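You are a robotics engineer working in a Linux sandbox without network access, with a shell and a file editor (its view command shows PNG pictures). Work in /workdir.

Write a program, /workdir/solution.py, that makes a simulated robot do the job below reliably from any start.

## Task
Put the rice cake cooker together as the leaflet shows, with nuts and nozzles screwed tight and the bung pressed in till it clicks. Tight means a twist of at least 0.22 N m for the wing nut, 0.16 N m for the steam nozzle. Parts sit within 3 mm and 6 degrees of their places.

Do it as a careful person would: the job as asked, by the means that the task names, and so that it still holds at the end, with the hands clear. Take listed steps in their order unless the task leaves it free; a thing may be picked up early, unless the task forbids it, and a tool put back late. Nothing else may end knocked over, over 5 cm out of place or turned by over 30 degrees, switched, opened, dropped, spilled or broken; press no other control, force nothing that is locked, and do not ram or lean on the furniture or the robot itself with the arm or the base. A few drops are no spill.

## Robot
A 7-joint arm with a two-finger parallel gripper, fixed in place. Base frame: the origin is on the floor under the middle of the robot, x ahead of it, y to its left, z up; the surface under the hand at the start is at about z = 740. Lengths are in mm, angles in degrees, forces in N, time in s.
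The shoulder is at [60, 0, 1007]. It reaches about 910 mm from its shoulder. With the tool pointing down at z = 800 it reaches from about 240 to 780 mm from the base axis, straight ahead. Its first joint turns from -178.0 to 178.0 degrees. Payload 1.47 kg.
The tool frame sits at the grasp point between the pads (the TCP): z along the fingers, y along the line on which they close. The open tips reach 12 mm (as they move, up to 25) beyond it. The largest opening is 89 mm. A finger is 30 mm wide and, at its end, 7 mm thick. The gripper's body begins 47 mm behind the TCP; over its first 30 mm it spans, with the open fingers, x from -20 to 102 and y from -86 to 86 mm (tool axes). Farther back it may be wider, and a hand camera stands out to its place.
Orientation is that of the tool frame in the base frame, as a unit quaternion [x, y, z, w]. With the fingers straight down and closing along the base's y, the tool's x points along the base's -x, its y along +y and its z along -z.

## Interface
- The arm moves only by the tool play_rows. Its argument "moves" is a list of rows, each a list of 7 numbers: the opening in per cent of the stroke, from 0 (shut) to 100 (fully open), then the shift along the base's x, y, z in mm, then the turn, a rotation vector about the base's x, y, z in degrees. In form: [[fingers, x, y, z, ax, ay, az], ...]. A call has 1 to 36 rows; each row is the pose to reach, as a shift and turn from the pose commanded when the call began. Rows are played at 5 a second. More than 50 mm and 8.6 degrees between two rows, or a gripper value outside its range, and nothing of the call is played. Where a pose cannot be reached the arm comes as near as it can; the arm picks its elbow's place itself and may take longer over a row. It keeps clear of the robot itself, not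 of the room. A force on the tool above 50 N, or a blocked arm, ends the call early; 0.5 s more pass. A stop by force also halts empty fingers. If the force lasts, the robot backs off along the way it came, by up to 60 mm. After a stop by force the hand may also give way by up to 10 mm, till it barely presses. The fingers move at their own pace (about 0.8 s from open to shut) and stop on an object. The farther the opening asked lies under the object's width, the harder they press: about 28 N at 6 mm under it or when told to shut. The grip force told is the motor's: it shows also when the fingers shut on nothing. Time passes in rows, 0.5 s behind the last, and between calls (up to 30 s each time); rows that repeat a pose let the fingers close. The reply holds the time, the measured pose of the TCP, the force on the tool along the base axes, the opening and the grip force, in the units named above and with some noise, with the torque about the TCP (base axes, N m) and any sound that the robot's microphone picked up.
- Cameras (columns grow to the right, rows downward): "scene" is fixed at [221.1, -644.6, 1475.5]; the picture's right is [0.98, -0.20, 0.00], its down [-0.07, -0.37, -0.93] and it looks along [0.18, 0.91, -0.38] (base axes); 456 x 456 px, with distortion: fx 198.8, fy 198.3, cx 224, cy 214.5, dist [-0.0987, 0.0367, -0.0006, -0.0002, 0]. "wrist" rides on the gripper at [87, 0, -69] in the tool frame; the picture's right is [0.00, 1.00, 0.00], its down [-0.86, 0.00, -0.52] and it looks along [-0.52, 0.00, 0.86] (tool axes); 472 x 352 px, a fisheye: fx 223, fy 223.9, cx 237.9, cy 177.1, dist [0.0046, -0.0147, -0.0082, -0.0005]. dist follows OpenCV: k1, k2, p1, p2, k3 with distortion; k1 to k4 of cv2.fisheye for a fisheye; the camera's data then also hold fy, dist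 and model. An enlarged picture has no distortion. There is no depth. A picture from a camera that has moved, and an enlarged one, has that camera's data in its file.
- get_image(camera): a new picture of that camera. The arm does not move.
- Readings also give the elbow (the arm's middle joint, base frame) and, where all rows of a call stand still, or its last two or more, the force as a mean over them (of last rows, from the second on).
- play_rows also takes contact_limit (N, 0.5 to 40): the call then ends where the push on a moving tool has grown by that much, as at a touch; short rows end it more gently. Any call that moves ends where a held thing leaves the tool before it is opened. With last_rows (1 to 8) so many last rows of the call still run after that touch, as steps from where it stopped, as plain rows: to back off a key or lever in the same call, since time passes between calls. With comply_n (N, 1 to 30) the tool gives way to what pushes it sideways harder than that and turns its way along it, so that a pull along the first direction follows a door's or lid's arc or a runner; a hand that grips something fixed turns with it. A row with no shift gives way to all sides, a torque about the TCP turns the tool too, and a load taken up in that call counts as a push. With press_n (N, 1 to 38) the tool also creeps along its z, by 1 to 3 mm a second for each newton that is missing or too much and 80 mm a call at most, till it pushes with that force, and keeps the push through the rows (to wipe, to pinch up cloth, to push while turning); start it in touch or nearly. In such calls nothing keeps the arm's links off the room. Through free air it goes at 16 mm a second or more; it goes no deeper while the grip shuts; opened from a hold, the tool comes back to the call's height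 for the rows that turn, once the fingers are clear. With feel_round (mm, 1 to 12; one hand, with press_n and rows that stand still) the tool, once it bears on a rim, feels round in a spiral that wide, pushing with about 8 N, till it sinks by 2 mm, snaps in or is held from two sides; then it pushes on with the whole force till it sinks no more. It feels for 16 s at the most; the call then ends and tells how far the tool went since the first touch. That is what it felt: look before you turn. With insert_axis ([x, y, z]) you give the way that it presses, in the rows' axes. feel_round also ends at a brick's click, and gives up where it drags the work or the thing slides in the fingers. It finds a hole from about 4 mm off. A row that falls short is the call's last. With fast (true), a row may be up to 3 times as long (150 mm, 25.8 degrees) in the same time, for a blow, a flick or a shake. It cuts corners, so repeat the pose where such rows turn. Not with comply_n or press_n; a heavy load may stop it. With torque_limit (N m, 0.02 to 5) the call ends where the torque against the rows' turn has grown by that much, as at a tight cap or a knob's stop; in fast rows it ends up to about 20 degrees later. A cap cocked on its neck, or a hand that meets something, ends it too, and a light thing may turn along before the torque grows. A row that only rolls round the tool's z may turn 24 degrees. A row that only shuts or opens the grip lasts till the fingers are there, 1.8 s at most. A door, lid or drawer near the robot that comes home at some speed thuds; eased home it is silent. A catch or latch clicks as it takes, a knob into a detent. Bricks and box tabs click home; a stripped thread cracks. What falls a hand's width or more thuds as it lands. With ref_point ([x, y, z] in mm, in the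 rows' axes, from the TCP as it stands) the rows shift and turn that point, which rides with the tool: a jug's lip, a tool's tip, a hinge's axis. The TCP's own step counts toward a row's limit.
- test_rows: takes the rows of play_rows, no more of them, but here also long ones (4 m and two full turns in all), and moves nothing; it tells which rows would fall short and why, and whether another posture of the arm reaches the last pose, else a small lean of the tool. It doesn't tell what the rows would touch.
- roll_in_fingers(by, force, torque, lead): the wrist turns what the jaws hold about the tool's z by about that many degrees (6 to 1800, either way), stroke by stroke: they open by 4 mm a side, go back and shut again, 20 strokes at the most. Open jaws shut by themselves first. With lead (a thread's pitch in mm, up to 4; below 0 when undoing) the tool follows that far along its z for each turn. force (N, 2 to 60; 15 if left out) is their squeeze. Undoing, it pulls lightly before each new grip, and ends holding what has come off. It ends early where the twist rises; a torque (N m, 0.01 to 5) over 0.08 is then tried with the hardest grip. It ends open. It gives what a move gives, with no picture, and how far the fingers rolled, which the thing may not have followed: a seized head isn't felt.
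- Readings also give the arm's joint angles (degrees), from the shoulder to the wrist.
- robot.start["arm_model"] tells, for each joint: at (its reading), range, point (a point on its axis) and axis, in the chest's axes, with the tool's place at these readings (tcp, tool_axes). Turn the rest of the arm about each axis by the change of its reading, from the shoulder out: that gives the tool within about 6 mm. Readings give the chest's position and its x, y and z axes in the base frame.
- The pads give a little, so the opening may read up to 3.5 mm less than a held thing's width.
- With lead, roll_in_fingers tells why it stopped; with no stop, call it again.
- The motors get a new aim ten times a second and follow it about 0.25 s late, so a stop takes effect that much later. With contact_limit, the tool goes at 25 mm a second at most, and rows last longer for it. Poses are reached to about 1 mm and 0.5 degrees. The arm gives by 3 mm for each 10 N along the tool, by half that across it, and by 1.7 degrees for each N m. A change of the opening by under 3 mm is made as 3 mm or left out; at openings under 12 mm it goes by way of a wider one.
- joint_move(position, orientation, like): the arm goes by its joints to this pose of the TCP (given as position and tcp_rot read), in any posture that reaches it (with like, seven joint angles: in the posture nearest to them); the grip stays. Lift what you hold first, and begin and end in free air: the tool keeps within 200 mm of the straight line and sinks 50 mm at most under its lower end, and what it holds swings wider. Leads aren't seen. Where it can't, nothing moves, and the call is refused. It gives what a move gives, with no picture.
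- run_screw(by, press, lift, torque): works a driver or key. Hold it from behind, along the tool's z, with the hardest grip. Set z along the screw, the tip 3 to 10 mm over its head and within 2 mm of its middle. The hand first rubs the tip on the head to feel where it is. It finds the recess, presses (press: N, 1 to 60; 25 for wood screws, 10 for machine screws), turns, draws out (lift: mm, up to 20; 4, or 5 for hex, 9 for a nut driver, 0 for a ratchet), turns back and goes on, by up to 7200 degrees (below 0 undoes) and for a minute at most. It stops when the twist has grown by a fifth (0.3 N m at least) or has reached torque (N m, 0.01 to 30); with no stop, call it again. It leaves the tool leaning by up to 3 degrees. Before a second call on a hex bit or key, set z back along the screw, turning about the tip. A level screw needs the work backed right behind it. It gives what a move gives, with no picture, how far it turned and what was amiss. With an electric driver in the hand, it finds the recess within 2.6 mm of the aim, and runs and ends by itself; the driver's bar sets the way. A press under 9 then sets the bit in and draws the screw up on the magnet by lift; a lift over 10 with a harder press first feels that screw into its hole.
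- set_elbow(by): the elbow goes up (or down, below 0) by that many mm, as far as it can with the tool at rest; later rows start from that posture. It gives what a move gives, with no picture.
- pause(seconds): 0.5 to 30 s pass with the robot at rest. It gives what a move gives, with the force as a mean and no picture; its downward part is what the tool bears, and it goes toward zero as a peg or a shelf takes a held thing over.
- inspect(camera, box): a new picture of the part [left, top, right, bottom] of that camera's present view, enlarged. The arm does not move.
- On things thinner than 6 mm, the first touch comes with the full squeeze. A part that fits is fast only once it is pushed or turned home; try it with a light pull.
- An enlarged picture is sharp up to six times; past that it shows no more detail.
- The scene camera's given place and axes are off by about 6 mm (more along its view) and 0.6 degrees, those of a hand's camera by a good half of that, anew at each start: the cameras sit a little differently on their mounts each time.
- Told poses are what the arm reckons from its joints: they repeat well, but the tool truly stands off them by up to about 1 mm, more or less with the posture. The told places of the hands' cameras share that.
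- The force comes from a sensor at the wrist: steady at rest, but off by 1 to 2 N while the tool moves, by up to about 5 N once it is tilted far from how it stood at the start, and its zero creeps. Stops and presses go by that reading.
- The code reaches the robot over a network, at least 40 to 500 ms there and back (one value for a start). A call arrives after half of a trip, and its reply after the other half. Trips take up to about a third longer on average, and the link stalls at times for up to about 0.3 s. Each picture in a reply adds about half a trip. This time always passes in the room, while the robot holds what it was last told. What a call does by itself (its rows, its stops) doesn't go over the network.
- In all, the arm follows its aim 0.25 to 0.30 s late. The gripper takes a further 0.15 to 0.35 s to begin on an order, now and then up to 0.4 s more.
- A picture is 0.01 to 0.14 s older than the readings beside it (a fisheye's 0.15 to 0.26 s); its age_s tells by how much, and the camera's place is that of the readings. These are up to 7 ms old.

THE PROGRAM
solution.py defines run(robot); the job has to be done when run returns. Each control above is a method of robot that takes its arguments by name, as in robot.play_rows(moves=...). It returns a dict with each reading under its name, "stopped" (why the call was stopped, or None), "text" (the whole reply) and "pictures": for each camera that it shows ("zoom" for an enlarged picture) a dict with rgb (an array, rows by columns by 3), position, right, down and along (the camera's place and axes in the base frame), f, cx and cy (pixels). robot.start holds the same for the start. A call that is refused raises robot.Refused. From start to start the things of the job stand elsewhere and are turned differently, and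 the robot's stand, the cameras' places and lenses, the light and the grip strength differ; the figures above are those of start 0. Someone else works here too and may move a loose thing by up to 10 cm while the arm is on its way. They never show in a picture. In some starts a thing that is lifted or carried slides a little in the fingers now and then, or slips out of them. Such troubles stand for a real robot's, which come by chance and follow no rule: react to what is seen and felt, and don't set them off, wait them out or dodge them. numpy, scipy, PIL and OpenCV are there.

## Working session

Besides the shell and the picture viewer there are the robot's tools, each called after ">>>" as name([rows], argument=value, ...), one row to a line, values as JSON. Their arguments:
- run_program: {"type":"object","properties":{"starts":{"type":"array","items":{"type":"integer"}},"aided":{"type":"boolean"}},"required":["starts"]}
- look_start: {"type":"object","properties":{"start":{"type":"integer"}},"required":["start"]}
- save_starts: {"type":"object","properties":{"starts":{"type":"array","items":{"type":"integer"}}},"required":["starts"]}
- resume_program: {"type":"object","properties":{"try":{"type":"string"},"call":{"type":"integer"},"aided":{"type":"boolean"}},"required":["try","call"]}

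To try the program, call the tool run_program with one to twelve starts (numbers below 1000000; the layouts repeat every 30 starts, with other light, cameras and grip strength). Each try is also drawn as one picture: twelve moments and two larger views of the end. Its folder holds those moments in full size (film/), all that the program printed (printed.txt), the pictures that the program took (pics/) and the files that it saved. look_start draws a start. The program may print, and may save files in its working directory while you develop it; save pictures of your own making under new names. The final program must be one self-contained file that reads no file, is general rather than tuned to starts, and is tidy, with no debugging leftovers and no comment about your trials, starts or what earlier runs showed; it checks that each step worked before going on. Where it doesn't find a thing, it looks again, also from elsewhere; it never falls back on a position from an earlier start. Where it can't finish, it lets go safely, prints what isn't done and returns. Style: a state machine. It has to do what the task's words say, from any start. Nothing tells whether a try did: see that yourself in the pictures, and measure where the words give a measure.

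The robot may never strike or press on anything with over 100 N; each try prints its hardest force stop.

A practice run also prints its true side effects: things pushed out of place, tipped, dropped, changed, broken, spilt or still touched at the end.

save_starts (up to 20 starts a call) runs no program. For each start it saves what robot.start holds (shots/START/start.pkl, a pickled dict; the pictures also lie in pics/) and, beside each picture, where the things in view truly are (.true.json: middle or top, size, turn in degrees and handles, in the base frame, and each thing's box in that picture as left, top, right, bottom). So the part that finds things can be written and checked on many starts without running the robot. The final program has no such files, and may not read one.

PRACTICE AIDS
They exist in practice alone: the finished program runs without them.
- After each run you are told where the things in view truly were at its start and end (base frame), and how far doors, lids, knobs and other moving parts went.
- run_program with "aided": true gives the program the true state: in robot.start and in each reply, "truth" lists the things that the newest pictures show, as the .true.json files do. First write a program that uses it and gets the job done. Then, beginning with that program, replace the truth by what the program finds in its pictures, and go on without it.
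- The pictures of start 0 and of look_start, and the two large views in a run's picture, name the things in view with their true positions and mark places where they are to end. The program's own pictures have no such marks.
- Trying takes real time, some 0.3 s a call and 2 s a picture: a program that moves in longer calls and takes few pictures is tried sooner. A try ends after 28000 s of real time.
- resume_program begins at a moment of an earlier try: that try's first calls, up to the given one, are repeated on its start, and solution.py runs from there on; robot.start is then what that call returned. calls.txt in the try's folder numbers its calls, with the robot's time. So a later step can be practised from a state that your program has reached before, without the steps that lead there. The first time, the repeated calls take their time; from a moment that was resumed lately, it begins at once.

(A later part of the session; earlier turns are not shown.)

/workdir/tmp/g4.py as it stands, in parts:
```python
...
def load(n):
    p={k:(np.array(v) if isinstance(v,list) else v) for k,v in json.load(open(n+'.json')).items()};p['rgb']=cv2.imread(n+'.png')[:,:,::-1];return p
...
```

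```bash
cd /workdir; ls; ls dev tmp runs | head -120
```

```text
dev
pics
runs
shots
solution.py
start0
tmp
dev:
base0.py
e1.py
e10.py
e11.py
e12.py
e13.py
e14.py
e15.py
e16.py
e17.py
e18.py
e19.py
e2.py
e20.py
e21.py
e22.py
e3.py
e4.py
e5.py
e6.py
e7.py
e8.py
e9.py
fit0.py

runs:
002_start0
003_start0
004_start0
005_start0
006_start0
007_start0
008_start0
009_start0
010_start0
011_start0
012_start0
013_start0
014_start0
015_start0
016_start0
017_start0
018_start0
019_start0
020_start0
021_start0
022_start0
023_start0
024_start0
025_start0
026_start0
027_start0

tmp:
P0.pkl
P1.pkl
a.png
b.png
g1.py
g2.py
g3.py
g4.py
g5.py
m_scene0.png
m_scene1.png
m_wrist0.png
m_wrist1.png
mm.py
mont.py
reach.py
stats.py
```

```bash
cd /workdir; cat dev/base0.py; cat dev/fit0.py
```

```text
import numpy as np, cv2, pickle
from scipy.spatial.transform import Rotation as Rot
def unit(v):
    v=np.asarray(v,float); return v/np.linalg.norm(v)
def rv(axis,deg): return Rot.from_rotvec(unit(axis)*np.radians(deg)).as_matrix()
DOWN=np.diag([-1.,1,-1])
def down(yaw,pitch=0):
    return rv([0,0,1],yaw)@DOWN@rv([0,1,0],pitch)
CAMP=np.array([87.,0,-69])
class Arm:
    def __init__(s,robot):
        s.r=robot; s.take(robot.start); s.g=100 if s.w>85 else 0
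    def take(s,r):
        if 'position' in r:
            s.p=np.array(r['position'],float); s.R=Rot.from_quat(r['tcp_rot']).as_matrix(); s.w=r['gripper_width']; s.q=r['joint angles']; s.last=r
        if r.get('truth'): s.truth=r['truth']
        return r
    def rows(s,p,R,g,step=45,astep=8):
        d=np.asarray(p,float)-s.p; w=np.degrees(Rot.from_matrix(R@s.R.T).as_rotvec())
        n=max(1,int(np.ceil(max(np.linalg.norm(d)/step,np.linalg.norm(w)/astep))))
        return [[g,*(d*k/n),*(w*k/n)] for k in range(1,n+1)]
    def play(s,rows,**kw):
        r=s.take(s.r.play_rows(moves=[[float(x) for x in row] for row in rows],**kw))
        if r['stopped']: print('   stopped:',r['stopped'])
        return r
    def go(s,p=None,R=None,g=None,step=45,astep=8,**kw):
        p=s.p if p is None else np.asarray(p,float); R=s.R if R is None else R
        if g is not None: s.g=g
        while True:
            rows=s.rows(p,R,s.g,step,astep)
            r=s.play(rows[:36],**kw)
            if len(rows)<=36 or r['stopped']: return r
    def grip(s,g):
        s.g=g; return s.play([[g,0,0,0,0,0,0]]*2)
    def show(s,tag=''):
        r=s.last
        print(tag,'t',r['time'],'p',r['position'],'w',r['gripper_width'],r['grip_force'],'F',r['contact_force'],r.get('mean force'),'M',r['moment'],'q',r['joint angles'],{k:v for k,v in r.items() if k not in('text','time','position','tcp_rot','gripper_width','grip_force','contact_force','mean force','moment','joint angles','truth','pictures','elbow','chest position','chest axes','stopped','arm_model',"joints allow a turn about the tool's z of")})
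    def things(s,name): return [t for t in s.truth if t['name']==name]
    def zoom(s,z,c=(238,177)):
        h=236/z
        return s.take(s.r.inspect(camera='wrist',box=[int(c[0]-h),int(c[1]-h),int(c[0]+h),int(c[1]+h)]))
    def pic(s): return s.take(s.r.get_image(camera='wrist'))
    def view(s,target,dist,yaw,pitch=-31.2):
        R=down(yaw,-pitch)
        al=R@np.array([-.5174,0,.8558])
        p=np.asarray(target,float)-al*dist-R@CAMP
        return s.go(p,R)
class Kin:
    def __init__(s,start):
        m=start['arm_model']; o=np.array(start['chest position'],float)
        s.q0=np.array(m['at']); s.rng=np.array(m['range']); s.pt=np.array(m['point'])+o; s.ax=np.array([unit(a) for a in m['axis']])
        s.tcp=np.array(m['tcp'])+o; s.R0=Rot.from_matrix(np.array(m['tool_axes']).T).as_matrix()
    def fk(s,q):
        R=np.eye(3); t=np.zeros(3); P=[];A=[]
        for i in range(7):
            P.append(R@s.pt[i]+t); A.append(R@s.ax[i])
            r=cv2.Rodrigues(s.ax[i]*np.radians(q[i]-s.q0[i]))[0]
            t=t+R@(s.pt[i]-r@s.pt[i]); R=R@r
        return R@s.tcp+t,R@s.R0,np.array(P),np.array(A)
    def ik(s,p,R,seed):
        q=np.array(seed,float)
        for it in range(60):
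            t,Rq,P,A=s.fk(q)
            e=np.r_[(p-t)/300,cv2.Rodrigues(R@Rq.T)[0].ravel()]
            if np.linalg.norm(e)<1e-3 and it>8: return q
            J=np.vstack([np.cross(A,t-P).T/300,A.T])
            Ji=J.T@np.linalg.inv(J@J.T+1e-4*np.eye(6))
            n=np.zeros(7); n[2]=-np.radians(q[2])*0.5
            d=Ji@e+(np.eye(7)-Ji@J)@n*(it<30)
            d*=min(1,0.4/np.abs(d).max())
            q=q+np.degrees(d); q[[4,6]]=(q[[4,6]]+180)%360-180
            q=np.clip(q,s.rng[:,0]-[0,0,0,0,9,0,9],s.rng[:,1]+[0,0,0,0,9,0,9])
        return None
    def solve(s,p,R):
        az=np.degrees(np.arctan2(p[1],p[0]-60))
        return s.ik(np.asarray(p,float),R,[az,10,0,70,0,60,0])
def jmove(a,p,R):
    q=a.kin.solve(p,R)
    kw={} if q is None else {'like':[float(x) for x in q]}
    try: r=a.take(a.r.joint_move(position=[float(x) for x in p],orientation=[float(x) for x in Rot.from_matrix(R).as_quat()],**kw))
    except a.r.Refused as e:
        print('REFUSED',e,q); return None
    a.show('jm %s'%(None if q is None else np.round(q)))
    return r
def jview(a,target,dist,yaw,pitch=-31.2):
    R=down(yaw,-pitch); al=R@np.array([-.5174,0,.8558])
    return jmove(a,np.asarray(target,float)-al*dist-R@CAMP,R)
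def proj(pic,X):
    d=np.atleast_2d(X)-pic['position']; x=d@pic['right']; y=d@pic['down']; z=d@pic['along']
    fy=pic.get('fy',pic['f']); k=pic.get('dist')
    if pic.get('model')=='fisheye':
        r=np.hypot(x,y)+1e-9; t=np.arctan2(r,z); t2=t*t
        s=t*(1+t2*(k[0]+t2*(k[1]+t2*(k[2]+t2*k[3]))))/r
    elif k is not None:
        r2=(x*x+y*y)/z**2; s=(1+k[0]*r2+k[1]*r2*r2)/z
    else: s=1/z
    return np.c_[pic['cx']+pic['f']*x*s,pic['cy']+fy*y*s]
def zoomat(a,cam,X,half):
    pic={k:np.array(v) if isinstance(v,list) else v for k,v in S0['pictures'][cam].items()}; pic['rgb']=np.zeros((352,472) if cam=='wrist' else (456,456))
    if cam=='wrist':
        p0=np.array(S0['position']); R0=Rot.from_quat(S0['tcp_rot']).as_matrix(); D=a.R@R0.T
        for k in('right','down','along'): pic[k]=D@pic[k]
        pic['position']=a.p+D@(pic['position']-p0)
    u=proj(pic,X)[0]
    return a.take(a.r.inspect(camera=cam,box=[max(0,int(u[0]-half)),max(0,int(u[1]-half)),min(pic['rgb'].shape[1],int(u[0]+half)),min(pic['rgb'].shape[0],int(u[1]+half))]))
def tilt(az,lean,yawrel=180):
    # tool leans its tip toward azimuth az; camera outward (up) for yawrel 180
    return rv([-np.sin(np.radians(az)),np.cos(np.radians(az)),0],-lean)@down(az+yawrel)
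def azim(p): return np.degrees(np.arctan2(p[1],p[0]-60))
def pct(w): return float(np.clip(w/0.888,0,100))
def tip(w):
    s=(w/2+ (35.465-44.4)+0)  # placeholder
    return np.interp(w,[0,20,40,60,88.8],[25,24.3,22.5,19.5,12])
def szoom(a,X,half=38): return zoomat(a,'scene',X,half)
def wzoom(a,X,half=38): return zoomat(a,'wrist',X,half)
def tr(a,*names):
    for n in names:
        for t in a.things(n): print('     T',n,t['centre'],t['yaw'],t['tilt'])
S0={'arm_model': {'at': [34.48, -0.83, 0.94, 93.03, -0.01, 87.8, -144.66], 'range': [[-175.0, 175.0], [-116.0, 118.0], [-175.0, 175.0], [-3.0, 181.0], [-175.0, 175.0], [-95.0, 178.0], [-175.0, 175.0]], 'point': [[60.0, 0.0, 0.0], [60.0, 0.0, 0.0], [56.5, -2.4, 293.0], [99.3, 28.0, 293.7], [380.6, 228.1, 358.1], [380.6, 228.1, 358.1], [442.6, 272.1, 261.1]], 'axis': [[0.0, 0.0, 1.0], [-0.5661, 0.8243, 0.0], [-0.012, -0.0082, 0.9999], [-0.5796, 0.8149, -0.0002], [0.8143, 0.5791, -0.0383], [-0.5796, 0.8149, -0.0005], [0.0003, -0.0003, -1.0]], 'slides': [False, False, False, False, False, False, False], 'tcp': [442.6, 272.1, 111.3], 'tool_axes': [[-1.0, -0.0014, -0.0003], [-0.0014, 1.0, -0.0003], [0.0003, -0.0003, -1.0]]}, 'chest position': [0.1, 0.0, 1006.9], 'position': [442.9, 272.0, 1118.3], 'tcp_rot': [-0.001, 1.0, 0.0, 0.0], 'pictures': {'scene': {'position': [221.1, -644.6, 1475.5], 'right': [0.9801, -0.1984, 0.0], 'down': [-0.0747, -0.3691, -0.9264], 'along': [0.1838, 0.908, -0.3766], 'f': 198.8, 'cx': 224.0, 'cy': 214.5, 'fy': 198.3, 'dist': [-0.0987, 0.0367, -0.0006, -0.0002, 0.0], 'model': 'radial', 'age_s': 0.035}, 'wrist': {'position': [356.2, 271.8, 1187.4], 'right': [-0.0006, 1.0, 0.0002], 'down': [0.8558, 0.0005, 0.5174], 'along': [0.5174, 0.0004, -0.8558], 'f': 223.0, 'cx': 237.9, 'cy': 177.1, 'fy': 223.9, 'dist':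 [0.0046, -0.0147, -0.0082, -0.0005], 'model': 'fisheye', 'age_s': 0.225}}}
Z=np.array([0,0,1.])
def hz(az): return np.array([np.cos(np.radians(az)),np.sin(np.radians(az)),0])
def lying_R(az,th):
    u=hz(az); c,s=np.cos(np.radians(th)),np.sin(np.radians(th))
    x=u*c-Z*s; z=-Z*c-u*s
    return np.c_[x,np.cross(z,x),z]
import numpy as np, cv2, pickle
from scipy.optimize import least_squares
from scipy.ndimage import map_coordinates
exec(open('/workdir/dev/base0.py').read())
def corrected(pic,m):
    A=np.array([pic['right'],pic['down'],pic['along']]).T
    B=A@cv2.Rodrigues(np.radians(np.asarray(m[3:6],float)))[0]
    o=dict(pic); o['position']=pic['position']+A@np.asarray(m[:3]); o['right'],o['down'],o['along']=B.T
    k=1+m[6]/100; o['f']=pic['f']*k
    if 'fy' in pic: o['fy']=pic['fy']*k
    return o
def circ(c,r,n=48,a0=0,a1=360):
    t=np.radians(np.linspace(a0,a1,n,endpoint=False))
    return np.asarray(c)+r*np.c_[np.cos(t),np.sin(t),0*t],np.c_[-np.sin(t),np.cos(t),0*t]
def seg(a,b,n=6):
    a=np.asarray(a,float);b=np.asarray(b,float);t=(np.arange(n)+.5)/n
    return a+t[:,None]*(b-a),np.tile(unit(b-a),(n,1))
def cyl(c,r,z0,z1,eye,n=5):
    d=eye[:2]-np.asarray(c[:2]);L=np.linalg.norm(d);b=np.arctan2(d[1],d[0]);h=np.arccos(min(1,r/L))
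    o=[seg([c[0]+r*np.cos(b+s*h),c[1]+r*np.sin(b+s*h),z0],[c[0]+r*np.cos(b+s*h),c[1]+r*np.sin(b+s*h),z1],n) for s in(-1,1)]
    return cat(o)
def cat(l): return np.vstack([x[0] for x in l]),np.vstack([x[1] for x in l])
def edges(pic,X,T,rng):
    if 'f32' not in pic: pic['f32']=cv2.GaussianBlur(np.sqrt(pic['rgb'].astype(np.float32)/255)*255,(0,0),0.7)
    u=proj(pic,X);t=proj(pic,X+T*.1)-u;t/=np.linalg.norm(t,axis=1)[:,None];n=np.c_[t[:,1],-t[:,0]]
    s=np.arange(-rng-1,rng+1.01,.5)
    P=0
    for k in(-1.5,0,1.5):
        g=(u[:,None]+s[None,:,None]*n[:,None]+k*t[:,None]).astype(np.float32)
        P=P+cv2.remap(pic['f32'],g[...,0],g[...,1],cv2.INTER_LINEAR,borderMode=cv2.BORDER_REPLICATE)/3
    G=np.linalg.norm(P[:,2:]-P[:,:-2],axis=2);s=s[1:-1]
    pk=np.zeros_like(G);pk[:,1:-1]=(G[:,1:-1]>=G[:,2:])&(G[:,1:-1]>G[:,:-2])
    i=np.argmax(G*pk*np.exp(-(s/rng)**2),1).clip(1,len(s)-2);r=np.arange(len(i))
    a,b,c=G[r,i-1],G[r,i],G[r,i+1]
    off=s[i]+.25*(a-c)/np.minimum(a-2*b+c,-1e-6)
    H,W=pic['rgb'].shape[:2]
    ok=(b>5)&(pk[r,i]>0)&(u[:,0]>3)&(u[:,0]<W-4)&(u[:,1]>3)&(u[:,1]<H-4)
    return u+off[:,None]*n,n,ok
def fit(items,P,free,rngs=(10,6,4,3,2.5)):
    # items: (pic, model(P,eye)->X,T)
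    def setp(x):
        Q=dict(P);Q.update(zip(free,x));return Q
    M=lambda Q:[Q.get('m%d'%i,0) for i in range(7)]
    x=np.array([P[k] for k in free],float)
    for rng in rngs:
        Q=setp(x);obs=[]
        for pic,mod in items:
            c=corrected(pic,M(Q));X,T=mod(Q,c['position']);obs.append(edges(c,X,T,rng));pic['f32']=c['f32']
        def res(x):
            Q=setp(x);o=[]
            for (pic,mod),(u,n,ok) in zip(items,obs):
                c=corrected(pic,M(Q));o.append((((proj(c,mod(Q,c['position'])[0])-u)*n).sum(1))[ok])
            return np.concatenate(o)
        r=least_squares(res,x,loss='cauchy',f_scale=max(.5,rng/5),diff_step=None,max_nfev=15);x=r.x
    print('med resid',np.median(np.abs(r.fun)),len(r.fun))
    return setp(x)
def draw(items,P,out,cols=4,sc=1):
    ims=[]
    for pic,mod in items:
        c=corrected(pic,[P.get('m%d'%i,0) for i in range(7)]);im=cv2.resize(pic['rgb'][:,:,::-1],None,fx=sc,fy=sc,interpolation=cv2.INTER_CUBIC)
        for u in proj(c,mod(P,c['position'])[0]): cv2.circle(im,(int(((u[0]+.5)*sc-.5)*16),int(((u[1]+.5)*sc-.5)*16)),12,(0,255,0),-1,cv2.LINE_AA,4)
        ims.append(im)
    while len(ims)%cols: ims.append(np.zeros_like(ims[0]))
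    cv2.imwrite(out,np.vstack([np.hstack(ims[r:r+cols]) for r in range(0,len(ims),cols)]))
def backp(pic,u,z):
    d=pic['right']*(u[0]-pic['cx'])/pic['f']+pic['down']*(u[1]-pic['cy'])/pic['f']+pic['along']
    return pic['position']+d*(z-pic['position'][2])/d[2]
def tri(obs):
    A=0;b=0
    for pic,u in obs:
        d=unit(pic['right']*(u[0]-pic['cx'])/pic['f']+pic['down']*(u[1]-pic['cy'])/pic['f']+pic['along'])
        N=np.eye(3)-np.outer(d,d);A=A+N;b=b+N@pic['position']
    return np.linalg.solve(A,b)
```

```bash
cd /workdir; cat tmp/g2.py tmp/g4.py; cat dev/e5.py; cat dev/e22.py; ls runs/027_start0; cat runs/027_start0/calls.txt | tail -5; python -c "import cv2,scipy,numpy;print(cv2.__version__,scipy.__version__,numpy.__version__)"; nproc; free -g
```

```text
exec(open('/workdir/dev/fit0.py').read())
log=pickle.load(open('runs/005_start0/log.pkl','rb'))
D=[l[1] for l in log if l[0]=='drumz'];L=[l[1] for l in log if l[0]=='lidz'];S=[l[1] for l in log if l[0]=='platez']
def frame(P,k):
    return np.array([P[k+'x'],P[k+'y'],0]),rv([0,0,1],P.get(k+'a',0))
def place(fn,k):
    def m(P,eye):
        o,R=frame(P,k);X,T=fn(P,(eye-o)@R);return X@R.T+o,T@R.T
    return m
def drum(P,e):
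    l=[circ([0,0,P['z1']],P['r1'],90),circ([0,0,P['z2']],P['r2'],60),circ([-P['fx'],0,P['fz']],P['fo'],20),circ([-P['fx'],0,P['fz']],P['fi'],16)]
    for s in(-1,1):
        l+=[cyl([0,s*P['sy']],P['sr'],847,855,e,3),circ([0,s*P['sy'],P['sz']],P['sr']-.6,8),seg([-8,s*P['ly'],P['lz']],[8,s*P['ly'],P['lz']],4)]
        l+=[seg([k*P['lx'],s*92,P['lz']],[k*P['lx'],s*108,P['lz']],4) for k in(-1,1)]
    return cat(l)
def lid(P,e):
    l=[circ([0,0,P['lz1']],P['lr'],90)]
    for s in(-1,1):
        l+=[circ([0,s*P['hy'],P['lz1']],P['hr'],14),seg([-8,s*P['ey'],P['lz1']],[8,s*P['ey'],P['lz1']],4)]
        l+=[seg([k*P['ex'],s*90,P['lz1']],[k*P['ex'],s*108,P['lz1']],4) for k in(-1,1)]
    for s in(-1,0,1):
        l+=[circ([s*P['bx'],0,P['pz']],P['pr'],10),cyl([s*P['bx'],0],P['gr'],P['pz']-5,P['pz']-2,e,2),circ([s*P['bx'],0,P['bz']],P['br'],14)]
    return cat(l)
def plate(P,e):
    return cat([circ([0,0,P['sz1']],P['sr1'],90),cyl([0,0],P['kr'],818,828,e),cyl([0,0],P['rr'],780,800,e)])
P=dict(dx=531.9,dy=437.9,da=-41.2,z1=833,r1=86,z2=837,r2=68,fx=113,fz=838,fo=14,fi=9,sy=100,sr=4,sz=858,ly=110,lz=834,lx=11,
 Lx=396,Ly=722,La=-58,lz1=743,lr=86,hy=100,hr=5,ey=112,ex=12,bx=50,pz=769,pr=3,gr=6,bz=762,br=11,
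 Sx=774.5,Sy=261.5,sz1=770,sr1=65,kr=10,rr=3,m0=0,m1=0,m2=0,m3=0,m4=0,m5=0)
it=[(p,place(drum,'d')) for p in D]+[(p,place(lid,'L')) for p in L]+[(p,place(plate,'S')) for p in S]
P=fit(it,P,['dx','dy','da','Lx','Ly','La','Sx','Sy','sz1','z1','r1','z2','r2']+['m%d'%i for i in range(6)],(12,8,6))
P=fit(it,P,list(P),(6,4,3,2.5,2))
print({k:round(float(v),2) for k,v in P.items()})
pickle.dump(P,open('tmp/P0.pkl','wb'))
draw(it[:9],P,'tmp/a.png',3,1.4)
exec(open('/workdir/dev/fit0.py').read())
import json
P=pickle.load(open('tmp/P1.pkl','rb'));m=[P['m%d'%i] for i in range(7)]
def load(n):
    p={k:(np.array(v) if isinstance(v,list) else v) for k,v in json.load(open(n+'.json')).items()};p['rgb']=cv2.imread(n+'.png')[:,:,::-1];return p
def ortho(pic,o,ex,ey,h,res=.1,step=5):
    g=np.arange(-h,h,res);X,Y=np.meshgrid(g,-g);u=proj(pic,np.asarray(o)+X.reshape(-1,1)*np.asarray(ex)+Y.reshape(-1,1)*np.asarray(ey)).astype(np.float32).reshape(len(g),len(g),2)
    im=cv2.remap(np.ascontiguousarray(pic['rgb'][:,:,::-1]),u[...,0],u[...,1],cv2.INTER_CUBIC)
    for v in np.arange(-h,h,step):
        k=int(round((v+h)/res));im[k,::4]=(0,255,0) if abs(v)>1e-6 else (0,0,255);im[::4,k]=(0,255,0) if abs(v)>1e-6 else (0,0,255)
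    return im
if __name__=='__main__':
    a=corrected(load('runs/003_start0/pics/027_zoom'),m);b=corrected(load('runs/003_start0/pics/030_zoom'),m);c=corrected(load('runs/003_start0/pics/034_zoom'),m)
    R=rv([0,0,1],-16);i1=ortho(a,[292,427,749.5],R[:,0],R[:,1],30)
    R=rv([0,0,1],-58);u=R[:,1]*np.cos(.2)-np.array([0,0,1])*np.sin(.2)
    v=unit(b['position']-[339,382,751])
    for u in (R[:,0],R[:,1],-R[:,0],-R[:,1]): print(proj(b,np.array([339,382,751])+20*u))
    u=R[:,0]*np.cos(.2)-np.array([0,0,1])*np.sin(.2)
    i2=ortho(b,[339,382,751],unit(np.cross(u,v)),u,30)
    v=unit(c['position']-[605,265,755]);i3=ortho(c,[605,265,755],unit(np.cross([0,0,1],v)),[0,0,1],30)
    cv2.imwrite('tmp/a.png',np.hstack([i1,i2,i3]))
def run(robot):
    a=Arm(robot); a.kin=Kin(S0)
    D=np.array([532.45,438.67,0]); Da=-41.14
    a.grip(pct(40)); a.go(a.p+[0,0,100]); tr(a,'cooker lid')
    # nut
    az=-16-90; u=hz(az); G=np.array([291.5,427,748.5])+u*4.2
    R=lying_R(az,17); g=np.array([2.5,0,24-5.0]); p=G-R@g
    a.g=pct(56); jmove(a,p+[0,0,200],R); a.go(p+[0,0,30]); a.go(p+[0,0,8]); wzoom(a,G,45); a.go(p,contact_limit=3); a.show('at'); a.grip(0); a.show('grip'); wzoom(a,G,45)
    a.go(p+[0,0,200]); wzoom(a,a.p+a.R@g,45); tr(a,'wing nut')
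    S=np.array([720,130,757.]); R2=tilt(azim(S),62); p=S-R2@g
    jmove(a,p+[0,0,120],R2); a.go(p+[0,0,15]); a.go(p-[0,0,4],contact_limit=3); a.show('set'); print(p); szoom(a,S,25); wzoom(a,S,45); tr(a,'wing nut')
    a.grip(pct(56)); wzoom(a,S,45); a.go(p+[0,0,120]); a.pic(); tr(a,'wing nut')
    # nozzle
    az=-58; u=hz(az); ax=u*np.cos(.2)-Z*np.sin(.2); B=np.array([339,382,750.])-ax*20; B[2]=752.7
    R=lying_R(az,19); A=B+u*26; A[2]=740.5; p=A-R@[15,0,25]; g=R.T@(B-p); print('g',g)
    a.g=pct(42); jmove(a,p+[0,0,200],R); a.go(p+[0,0,30]); a.go(p+[0,0,8]); wzoom(a,B,45); a.go(p,contact_limit=3); a.show('at'); a.grip(0); a.show('grip'); wzoom(a,B,45)
    a.go(p+[0,0,200]); wzoom(a,a.p+a.R@g,45); tr(a,'steam nozzle')
    S=np.array([690,60,744.6]); R2=tilt(azim(S),62); p=S-R2@g
    jmove(a,p+[0,0,120],R2); a.go(p+[0,0,15]); a.go(p-[0,0,4],contact_limit=3); a.show('set'); print(p); szoom(a,S,25); wzoom(a,S,45); tr(a,'steam nozzle')
    a.grip(pct(42)); wzoom(a,S,45); a.go(p+[0,0,120]); a.pic(); tr(a,'steam nozzle')
import time
def run(robot):
    a=Arm(robot); a.kin=Kin(S0); a.g=0
    def sh(tag): r=a.last; print(tag,r['time'],r['position'],r['gripper_width'],r.get('mean force') or r['contact_force'],r['moment'],round(np.degrees(np.arctan2(a.R[1,0],a.R[0,0])),1),[(t['centre'],t['yaw']) for t in a.things('wing nut') if np.hypot(*(a.p[:2]-t['centre'][:2]))<30],[(x['centre'],x['yaw'],x['tilt']) for x in a.things('cooker lid')],r.get('heard'))
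    o=pct(46)
    a.play([[o,0,0,0,0,0,0]]+[[o,0,0,0,0,0,22.5*(i+1)] for i in range(8)]+[[o,0,0,0,0,0,180]]+[[0,0,0,0,0,0,180]]); a.pic()
    for k in range(30):
        r=a.play([[0,0,0,-.01,0,0,-3]]); sh('slow %d'%(3+3*k))
        if abs(r['moment'][2])>.4: break
    a.pic(); szoom(a,a.p-[0,0,30],22)
calls.txt
film
film.png
pics
printed.txt
solution.py
224 365.2 s play_rows
225 366.3 s play_rows
226 367.4 s play_rows
227 367.7 s get_image
228 368.2 s inspect
4.12.0 1.16.1 2.3.5
2
               total        used        free      shared  buff/cache   available
Mem:               3           0           3           0           0           3
Swap:              0           0           0
```

View /workdir/start0/pics/000_scene.png

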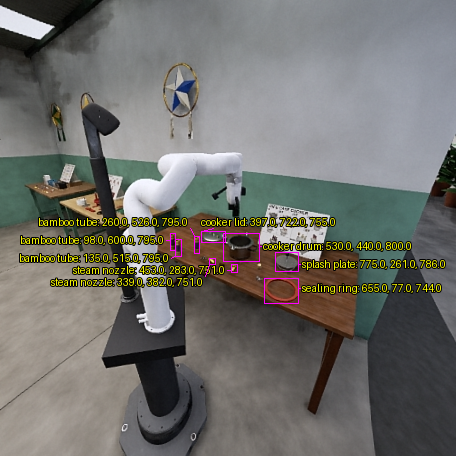

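View /workdir/start0/pics/000_wrist.png

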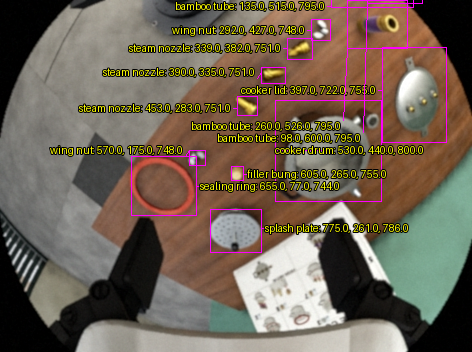

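View /workdir/tmp/m_wrist0.png

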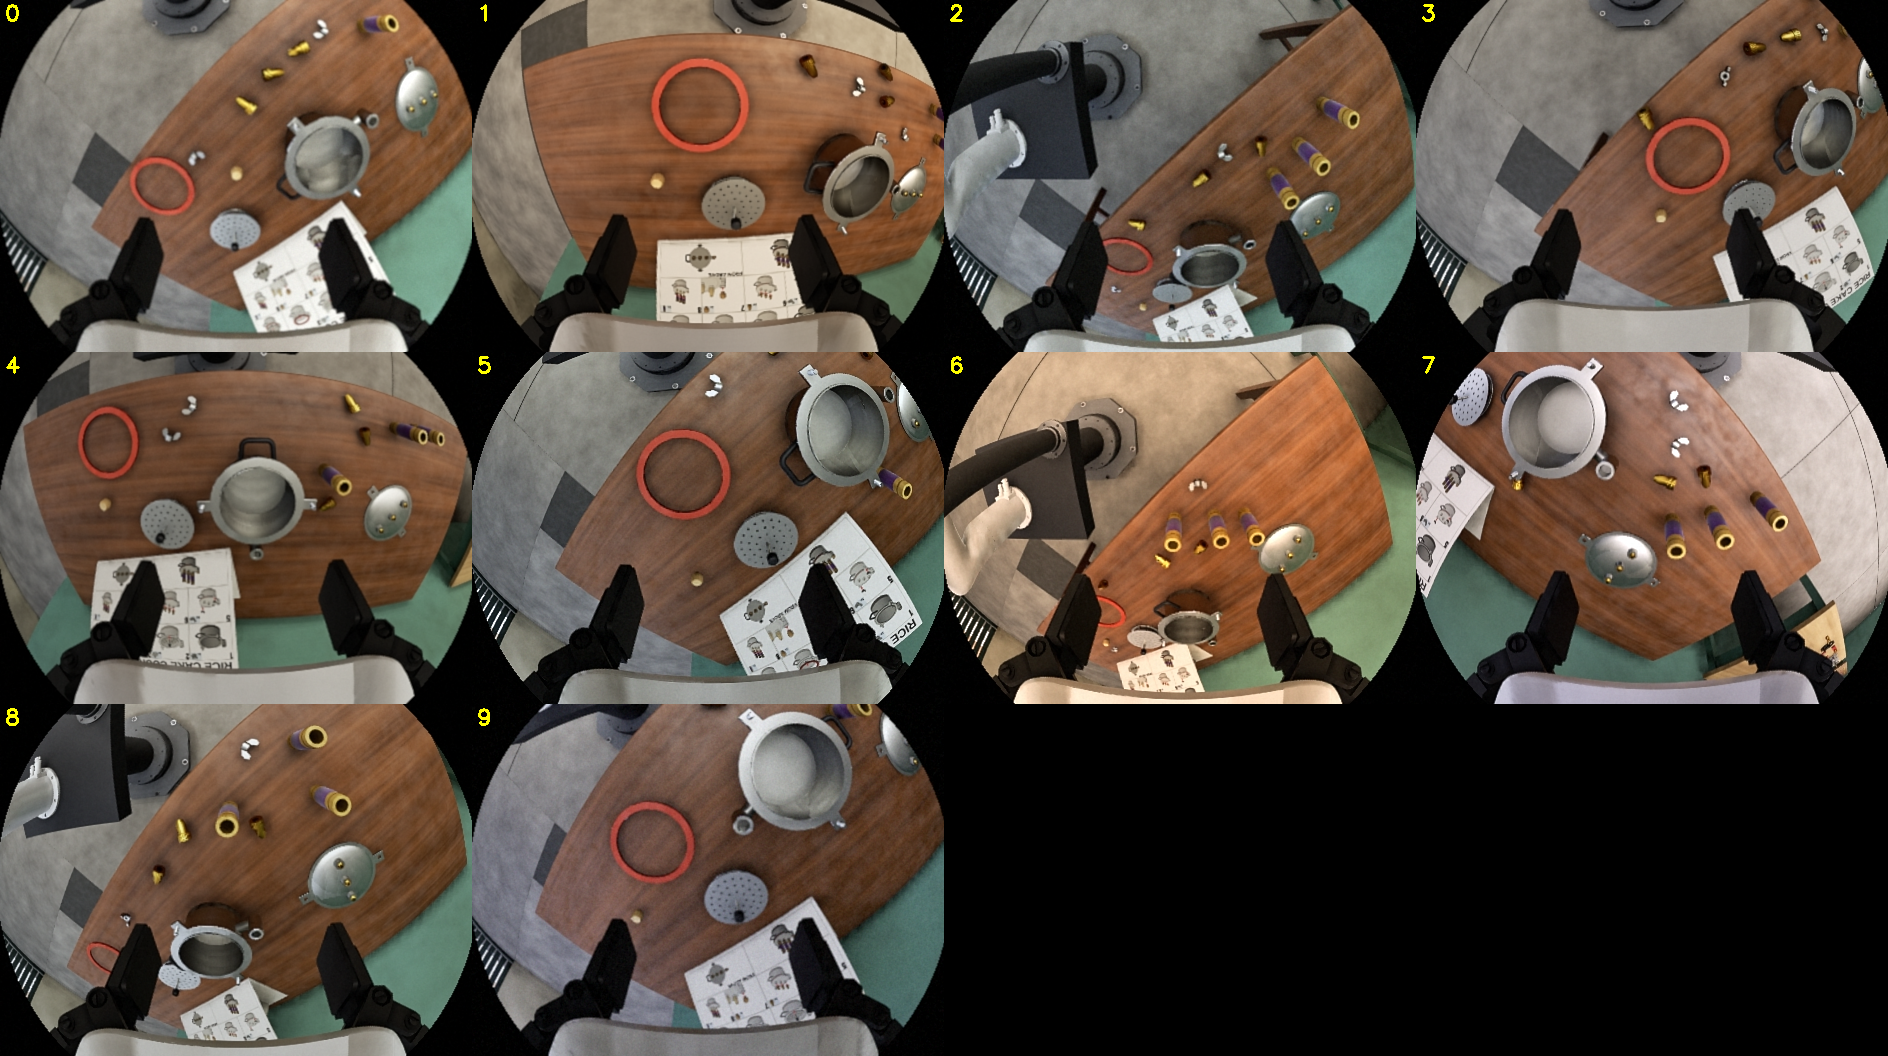

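```bash
cd /workdir; python - <<'E'
import json,pickle
t=json.load(open('shots/3/pics/000_scene.true.json'))
print(t.keys())
for x in t['things']: print(x)
s=pickle.load(open('shots/3/start.pkl','rb'))
print({k:v for k,v in s.items() if k not in('pictures','text')})
print(s['text'])
for c,p in s['pictures'].items(): print(c,{k:v for k,v in p.items() if k!='rgb'})
E
cat tmp/stats.py
```

```text
dict_keys(['time_s', 'things'])
{'name': 'cooker drum', 'centre': [461.0, 392.0, 800.0], 'size': [246.0, 220.0, 119.0], 'yaw': -47.0, 'tilt': 0, 'foot_top_z': [740.0, 859.0], 'box': [230, 269, 276, 306]}
{'name': 'splash plate', 'centre': [671.0, 296.0, 786.0], 'size': [130.0, 130.0, 93.0], 'yaw': -49.0, 'tilt': 0, 'foot_top_z': [740.0, 833.0], 'box': [286, 287, 316, 313]}
{'name': 'sealing ring', 'centre': [566.0, 148.0, 744.0], 'size': [170.0, 170.0, 8.0], 'yaw': -45.0, 'tilt': 0, 'foot_top_z': [740.0, 748.0], 'box': [269, 313, 314, 342]}
{'name': 'cooker lid', 'centre': [324.0, 653.0, 755.0], 'size': [172.0, 224.0, 30.0], 'yaw': -108.0, 'tilt': 0, 'foot_top_z': [740.0, 770.0], 'box': [206, 269, 230, 284]}
{'name': 'bamboo tube', 'centre': [109.0, 523.0, 795.0], 'size': [31.0, 29.0, 110.0], 'yaw': -153.0, 'tilt': 0, 'foot_top_z': [740.0, 850.0], 'box': [175, 269, 183, 291]}
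{'name': 'bamboo tube', 'centre': [175.0, 394.0, 795.0], 'size': [31.0, 29.0, 110.0], 'yaw': -147.0, 'tilt': 0, 'foot_top_z': [740.0, 850.0], 'box': [187, 278, 195, 303]}
{'name': 'bamboo tube', 'centre': [229.0, 498.0, 795.0], 'size': [31.0, 29.0, 110.0], 'yaw': 1.0, 'tilt': 0, 'foot_top_z': [740.0, 850.0], 'box': [199, 270, 206, 292]}
{'name': 'wing nut', 'centre': [263.0, 422.0, 748.0], 'size': [40.0, 17.0, 23.0], 'yaw': 32.0, 'tilt': 90, 'foot_top_z': [740.0, 757.0]}
{'name': 'wing nut', 'centre': [399.0, 203.0, 751.0], 'size': [40.0, 17.0, 23.0], 'yaw': -10.0, 'tilt': 0, 'foot_top_z': [740.0, 763.0], 'box': [241, 317, 251, 324]}
{'name': 'steam nozzle', 'centre': [340.0, 259.0, 751.0], 'size': [26.0, 26.0, 40.0], 'yaw': 159.0, 'tilt': 101, 'foot_top_z': [732.0, 771.0], 'box': [227, 311, 235, 318]}
{'name': 'steam nozzle', 'centre': [301.0, 330.0, 751.0], 'size': [26.0, 26.0, 40.0], 'yaw': -117.0, 'tilt': 101, 'foot_top_z': [732.0, 771.0], 'box': [215, 300, 223, 309]}
{'name': 'steam nozzle', 'centre': [483.0, 67.0, 751.0], 'size': [26.0, 26.0, 40.0], 'yaw': 21.0, 'tilt': 102, 'foot_top_z': [734.0, 768.0], 'box': [271, 336, 282, 345]}
{'name': 'filler bung', 'centre': [702.0, 94.0, 755.0], 'size': [26.0, 26.0, 30.0], 'yaw': -54.0, 'tilt': 0, 'foot_top_z': [740.0, 770.0], 'box': [326, 324, 334, 334]}
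{'stopped': None, 'time': 0.0, 'position': [455.6, 77.6, 1061.1], 'tcp_rot': [0.001, 1.0, 0.0, 0.0], 'contact_force': [0.0, 0.0, 0.0], 'moment': [0.0, 0.0, 0.0], 'gripper_width': 88.8, 'grip_force': 0.0, 'joint angles': [88.2, -36.3, -57.7, 115.0, -30.1, 86.8, -141.8], 'elbow': [99.9, -152.0, 1260.0], 'chest position': [0.1, -0.1, 1007.1], 'chest axes': [[1.0, -0.0002, 0.0], [0.0002, 1.0, 0.0], [0.0, 0.0, 1.0]], 'arm_model': {'at': [88.23, -36.28, -57.74, 115.04, -30.07, 86.81, -141.83], 'range': [[-175.0, 175.0], [-116.0, 118.0], [-175.0, 175.0], [-3.0, 181.0], [-175.0, 175.0], [-95.0, 178.0], [-175.0, 175.0]], 'point': [[60.0, 0.0, 0.0], [60.0, 0.0, 0.0], [54.6, -173.3, 236.2], [99.7, -152.1, 252.8], [395.7, 30.7, 300.9], [395.7, 30.7, 300.9], [455.5, 77.6, 203.9]], 'axis': [[0.0, 0.0, 1.0], [-0.9995, 0.031, 0.0], [-0.0183, -0.5915, 0.8061], [-0.5123, 0.6979, 0.5005], [0.7857, 0.6162, -0.055], [-0.6171, 0.7869, 0.0002], [0.0003, 0.0006, -1.0]], 'slides': [False, False, False, False, False, False, False], 'tcp': [455.6, 77.7, 54.1], 'tool_axes': [[-1.0, 0.0011, -0.0003], [0.0011, 1.0, 0.0006], [0.0003, 0.0006, -1.0]]}}
time: 0.0
position: [455.6, 77.6, 1061.1]
tcp_rot: [0.001, 1.0, 0.0, 0.0]
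contact_force: [0.0, 0.0, 0.0]
moment: [0.0, 0.0, 0.0]
gripper_width: 88.8
grip_force: 0.0
joint angles: [88.2, -36.3, -57.7, 115.0, -30.1, 86.8, -141.8]
elbow: [99.9, -152.0, 1260.0]
chest position: [0.1, -0.1, 1007.1]
chest axes: [[1.0, -0.0002, 0.0], [0.0002, 1.0, 0.0], [0.0, 0.0, 1.0]]
scene {'position': array([ 220.6, -644.2, 1316.8]), 'right': array([ 0.9952, -0.0978,  0.    ]), 'down': array([-0.015 , -0.1524, -0.9882]), 'along': array([ 0.0967,  0.9835, -0.1531]), 'f': 239.8, 'cx': 224.0, 'cy': 214.5, 'fy': 239.2, 'dist': array([-0.0987,  0.0367, -0.0006, -0.0002,  0.    ]), 'model': 'radial', 'age_s': 0.028}
wrist {'position': array([ 370.7,   77.6, 1127.3]), 'right': array([0.002 , 1.    , 0.0011]), 'down': array([ 0.8564, -0.0023,  0.5162]), 'along': array([ 5.162e-01, -1.000e-04, -8.564e-01]), 'f': 223.0, 'cx': 237.9, 'cy': 177.1, 'fy': 223.9, 'dist': array([ 0.0046, -0.0147, -0.0082, -0.0005]), 'model': 'fisheye', 'age_s': 0.176}
exec(open('/workdir/dev/base0.py').read())
import json,glob
allT={}
for s in range(20):
    st=pickle.load(open(f'shots/{s}/start.pkl','rb'))
    T={}
    for c in('scene','wrist'):
        for t in json.load(open(f'shots/{s}/pics/000_{c}.true.json'))['things']: T[(t['name'],tuple(t['centre']))]=t
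    print(s,st['position'],np.round(st['joint angles']),len(T))
    for t in T.values(): allT.setdefault(t['name'],[]).append((np.hypot(t['centre'][0]-60,t['centre'][1]),azim(t['centre']),azim(t['centre'])-azim(st['position'])))
for k,v in allT.items():
    v=np.array(v); print(k,len(v),'r',np.round(np.percentile(v[:,0],[0,10,50,90,100])),'az',np.round(np.percentile(v[:,1],[0,10,50,90,100])),'rel',np.round(np.percentile(v[:,2],[0,100])))
print({k:v for k,v in st.items() if k not in('pictures',)})
```

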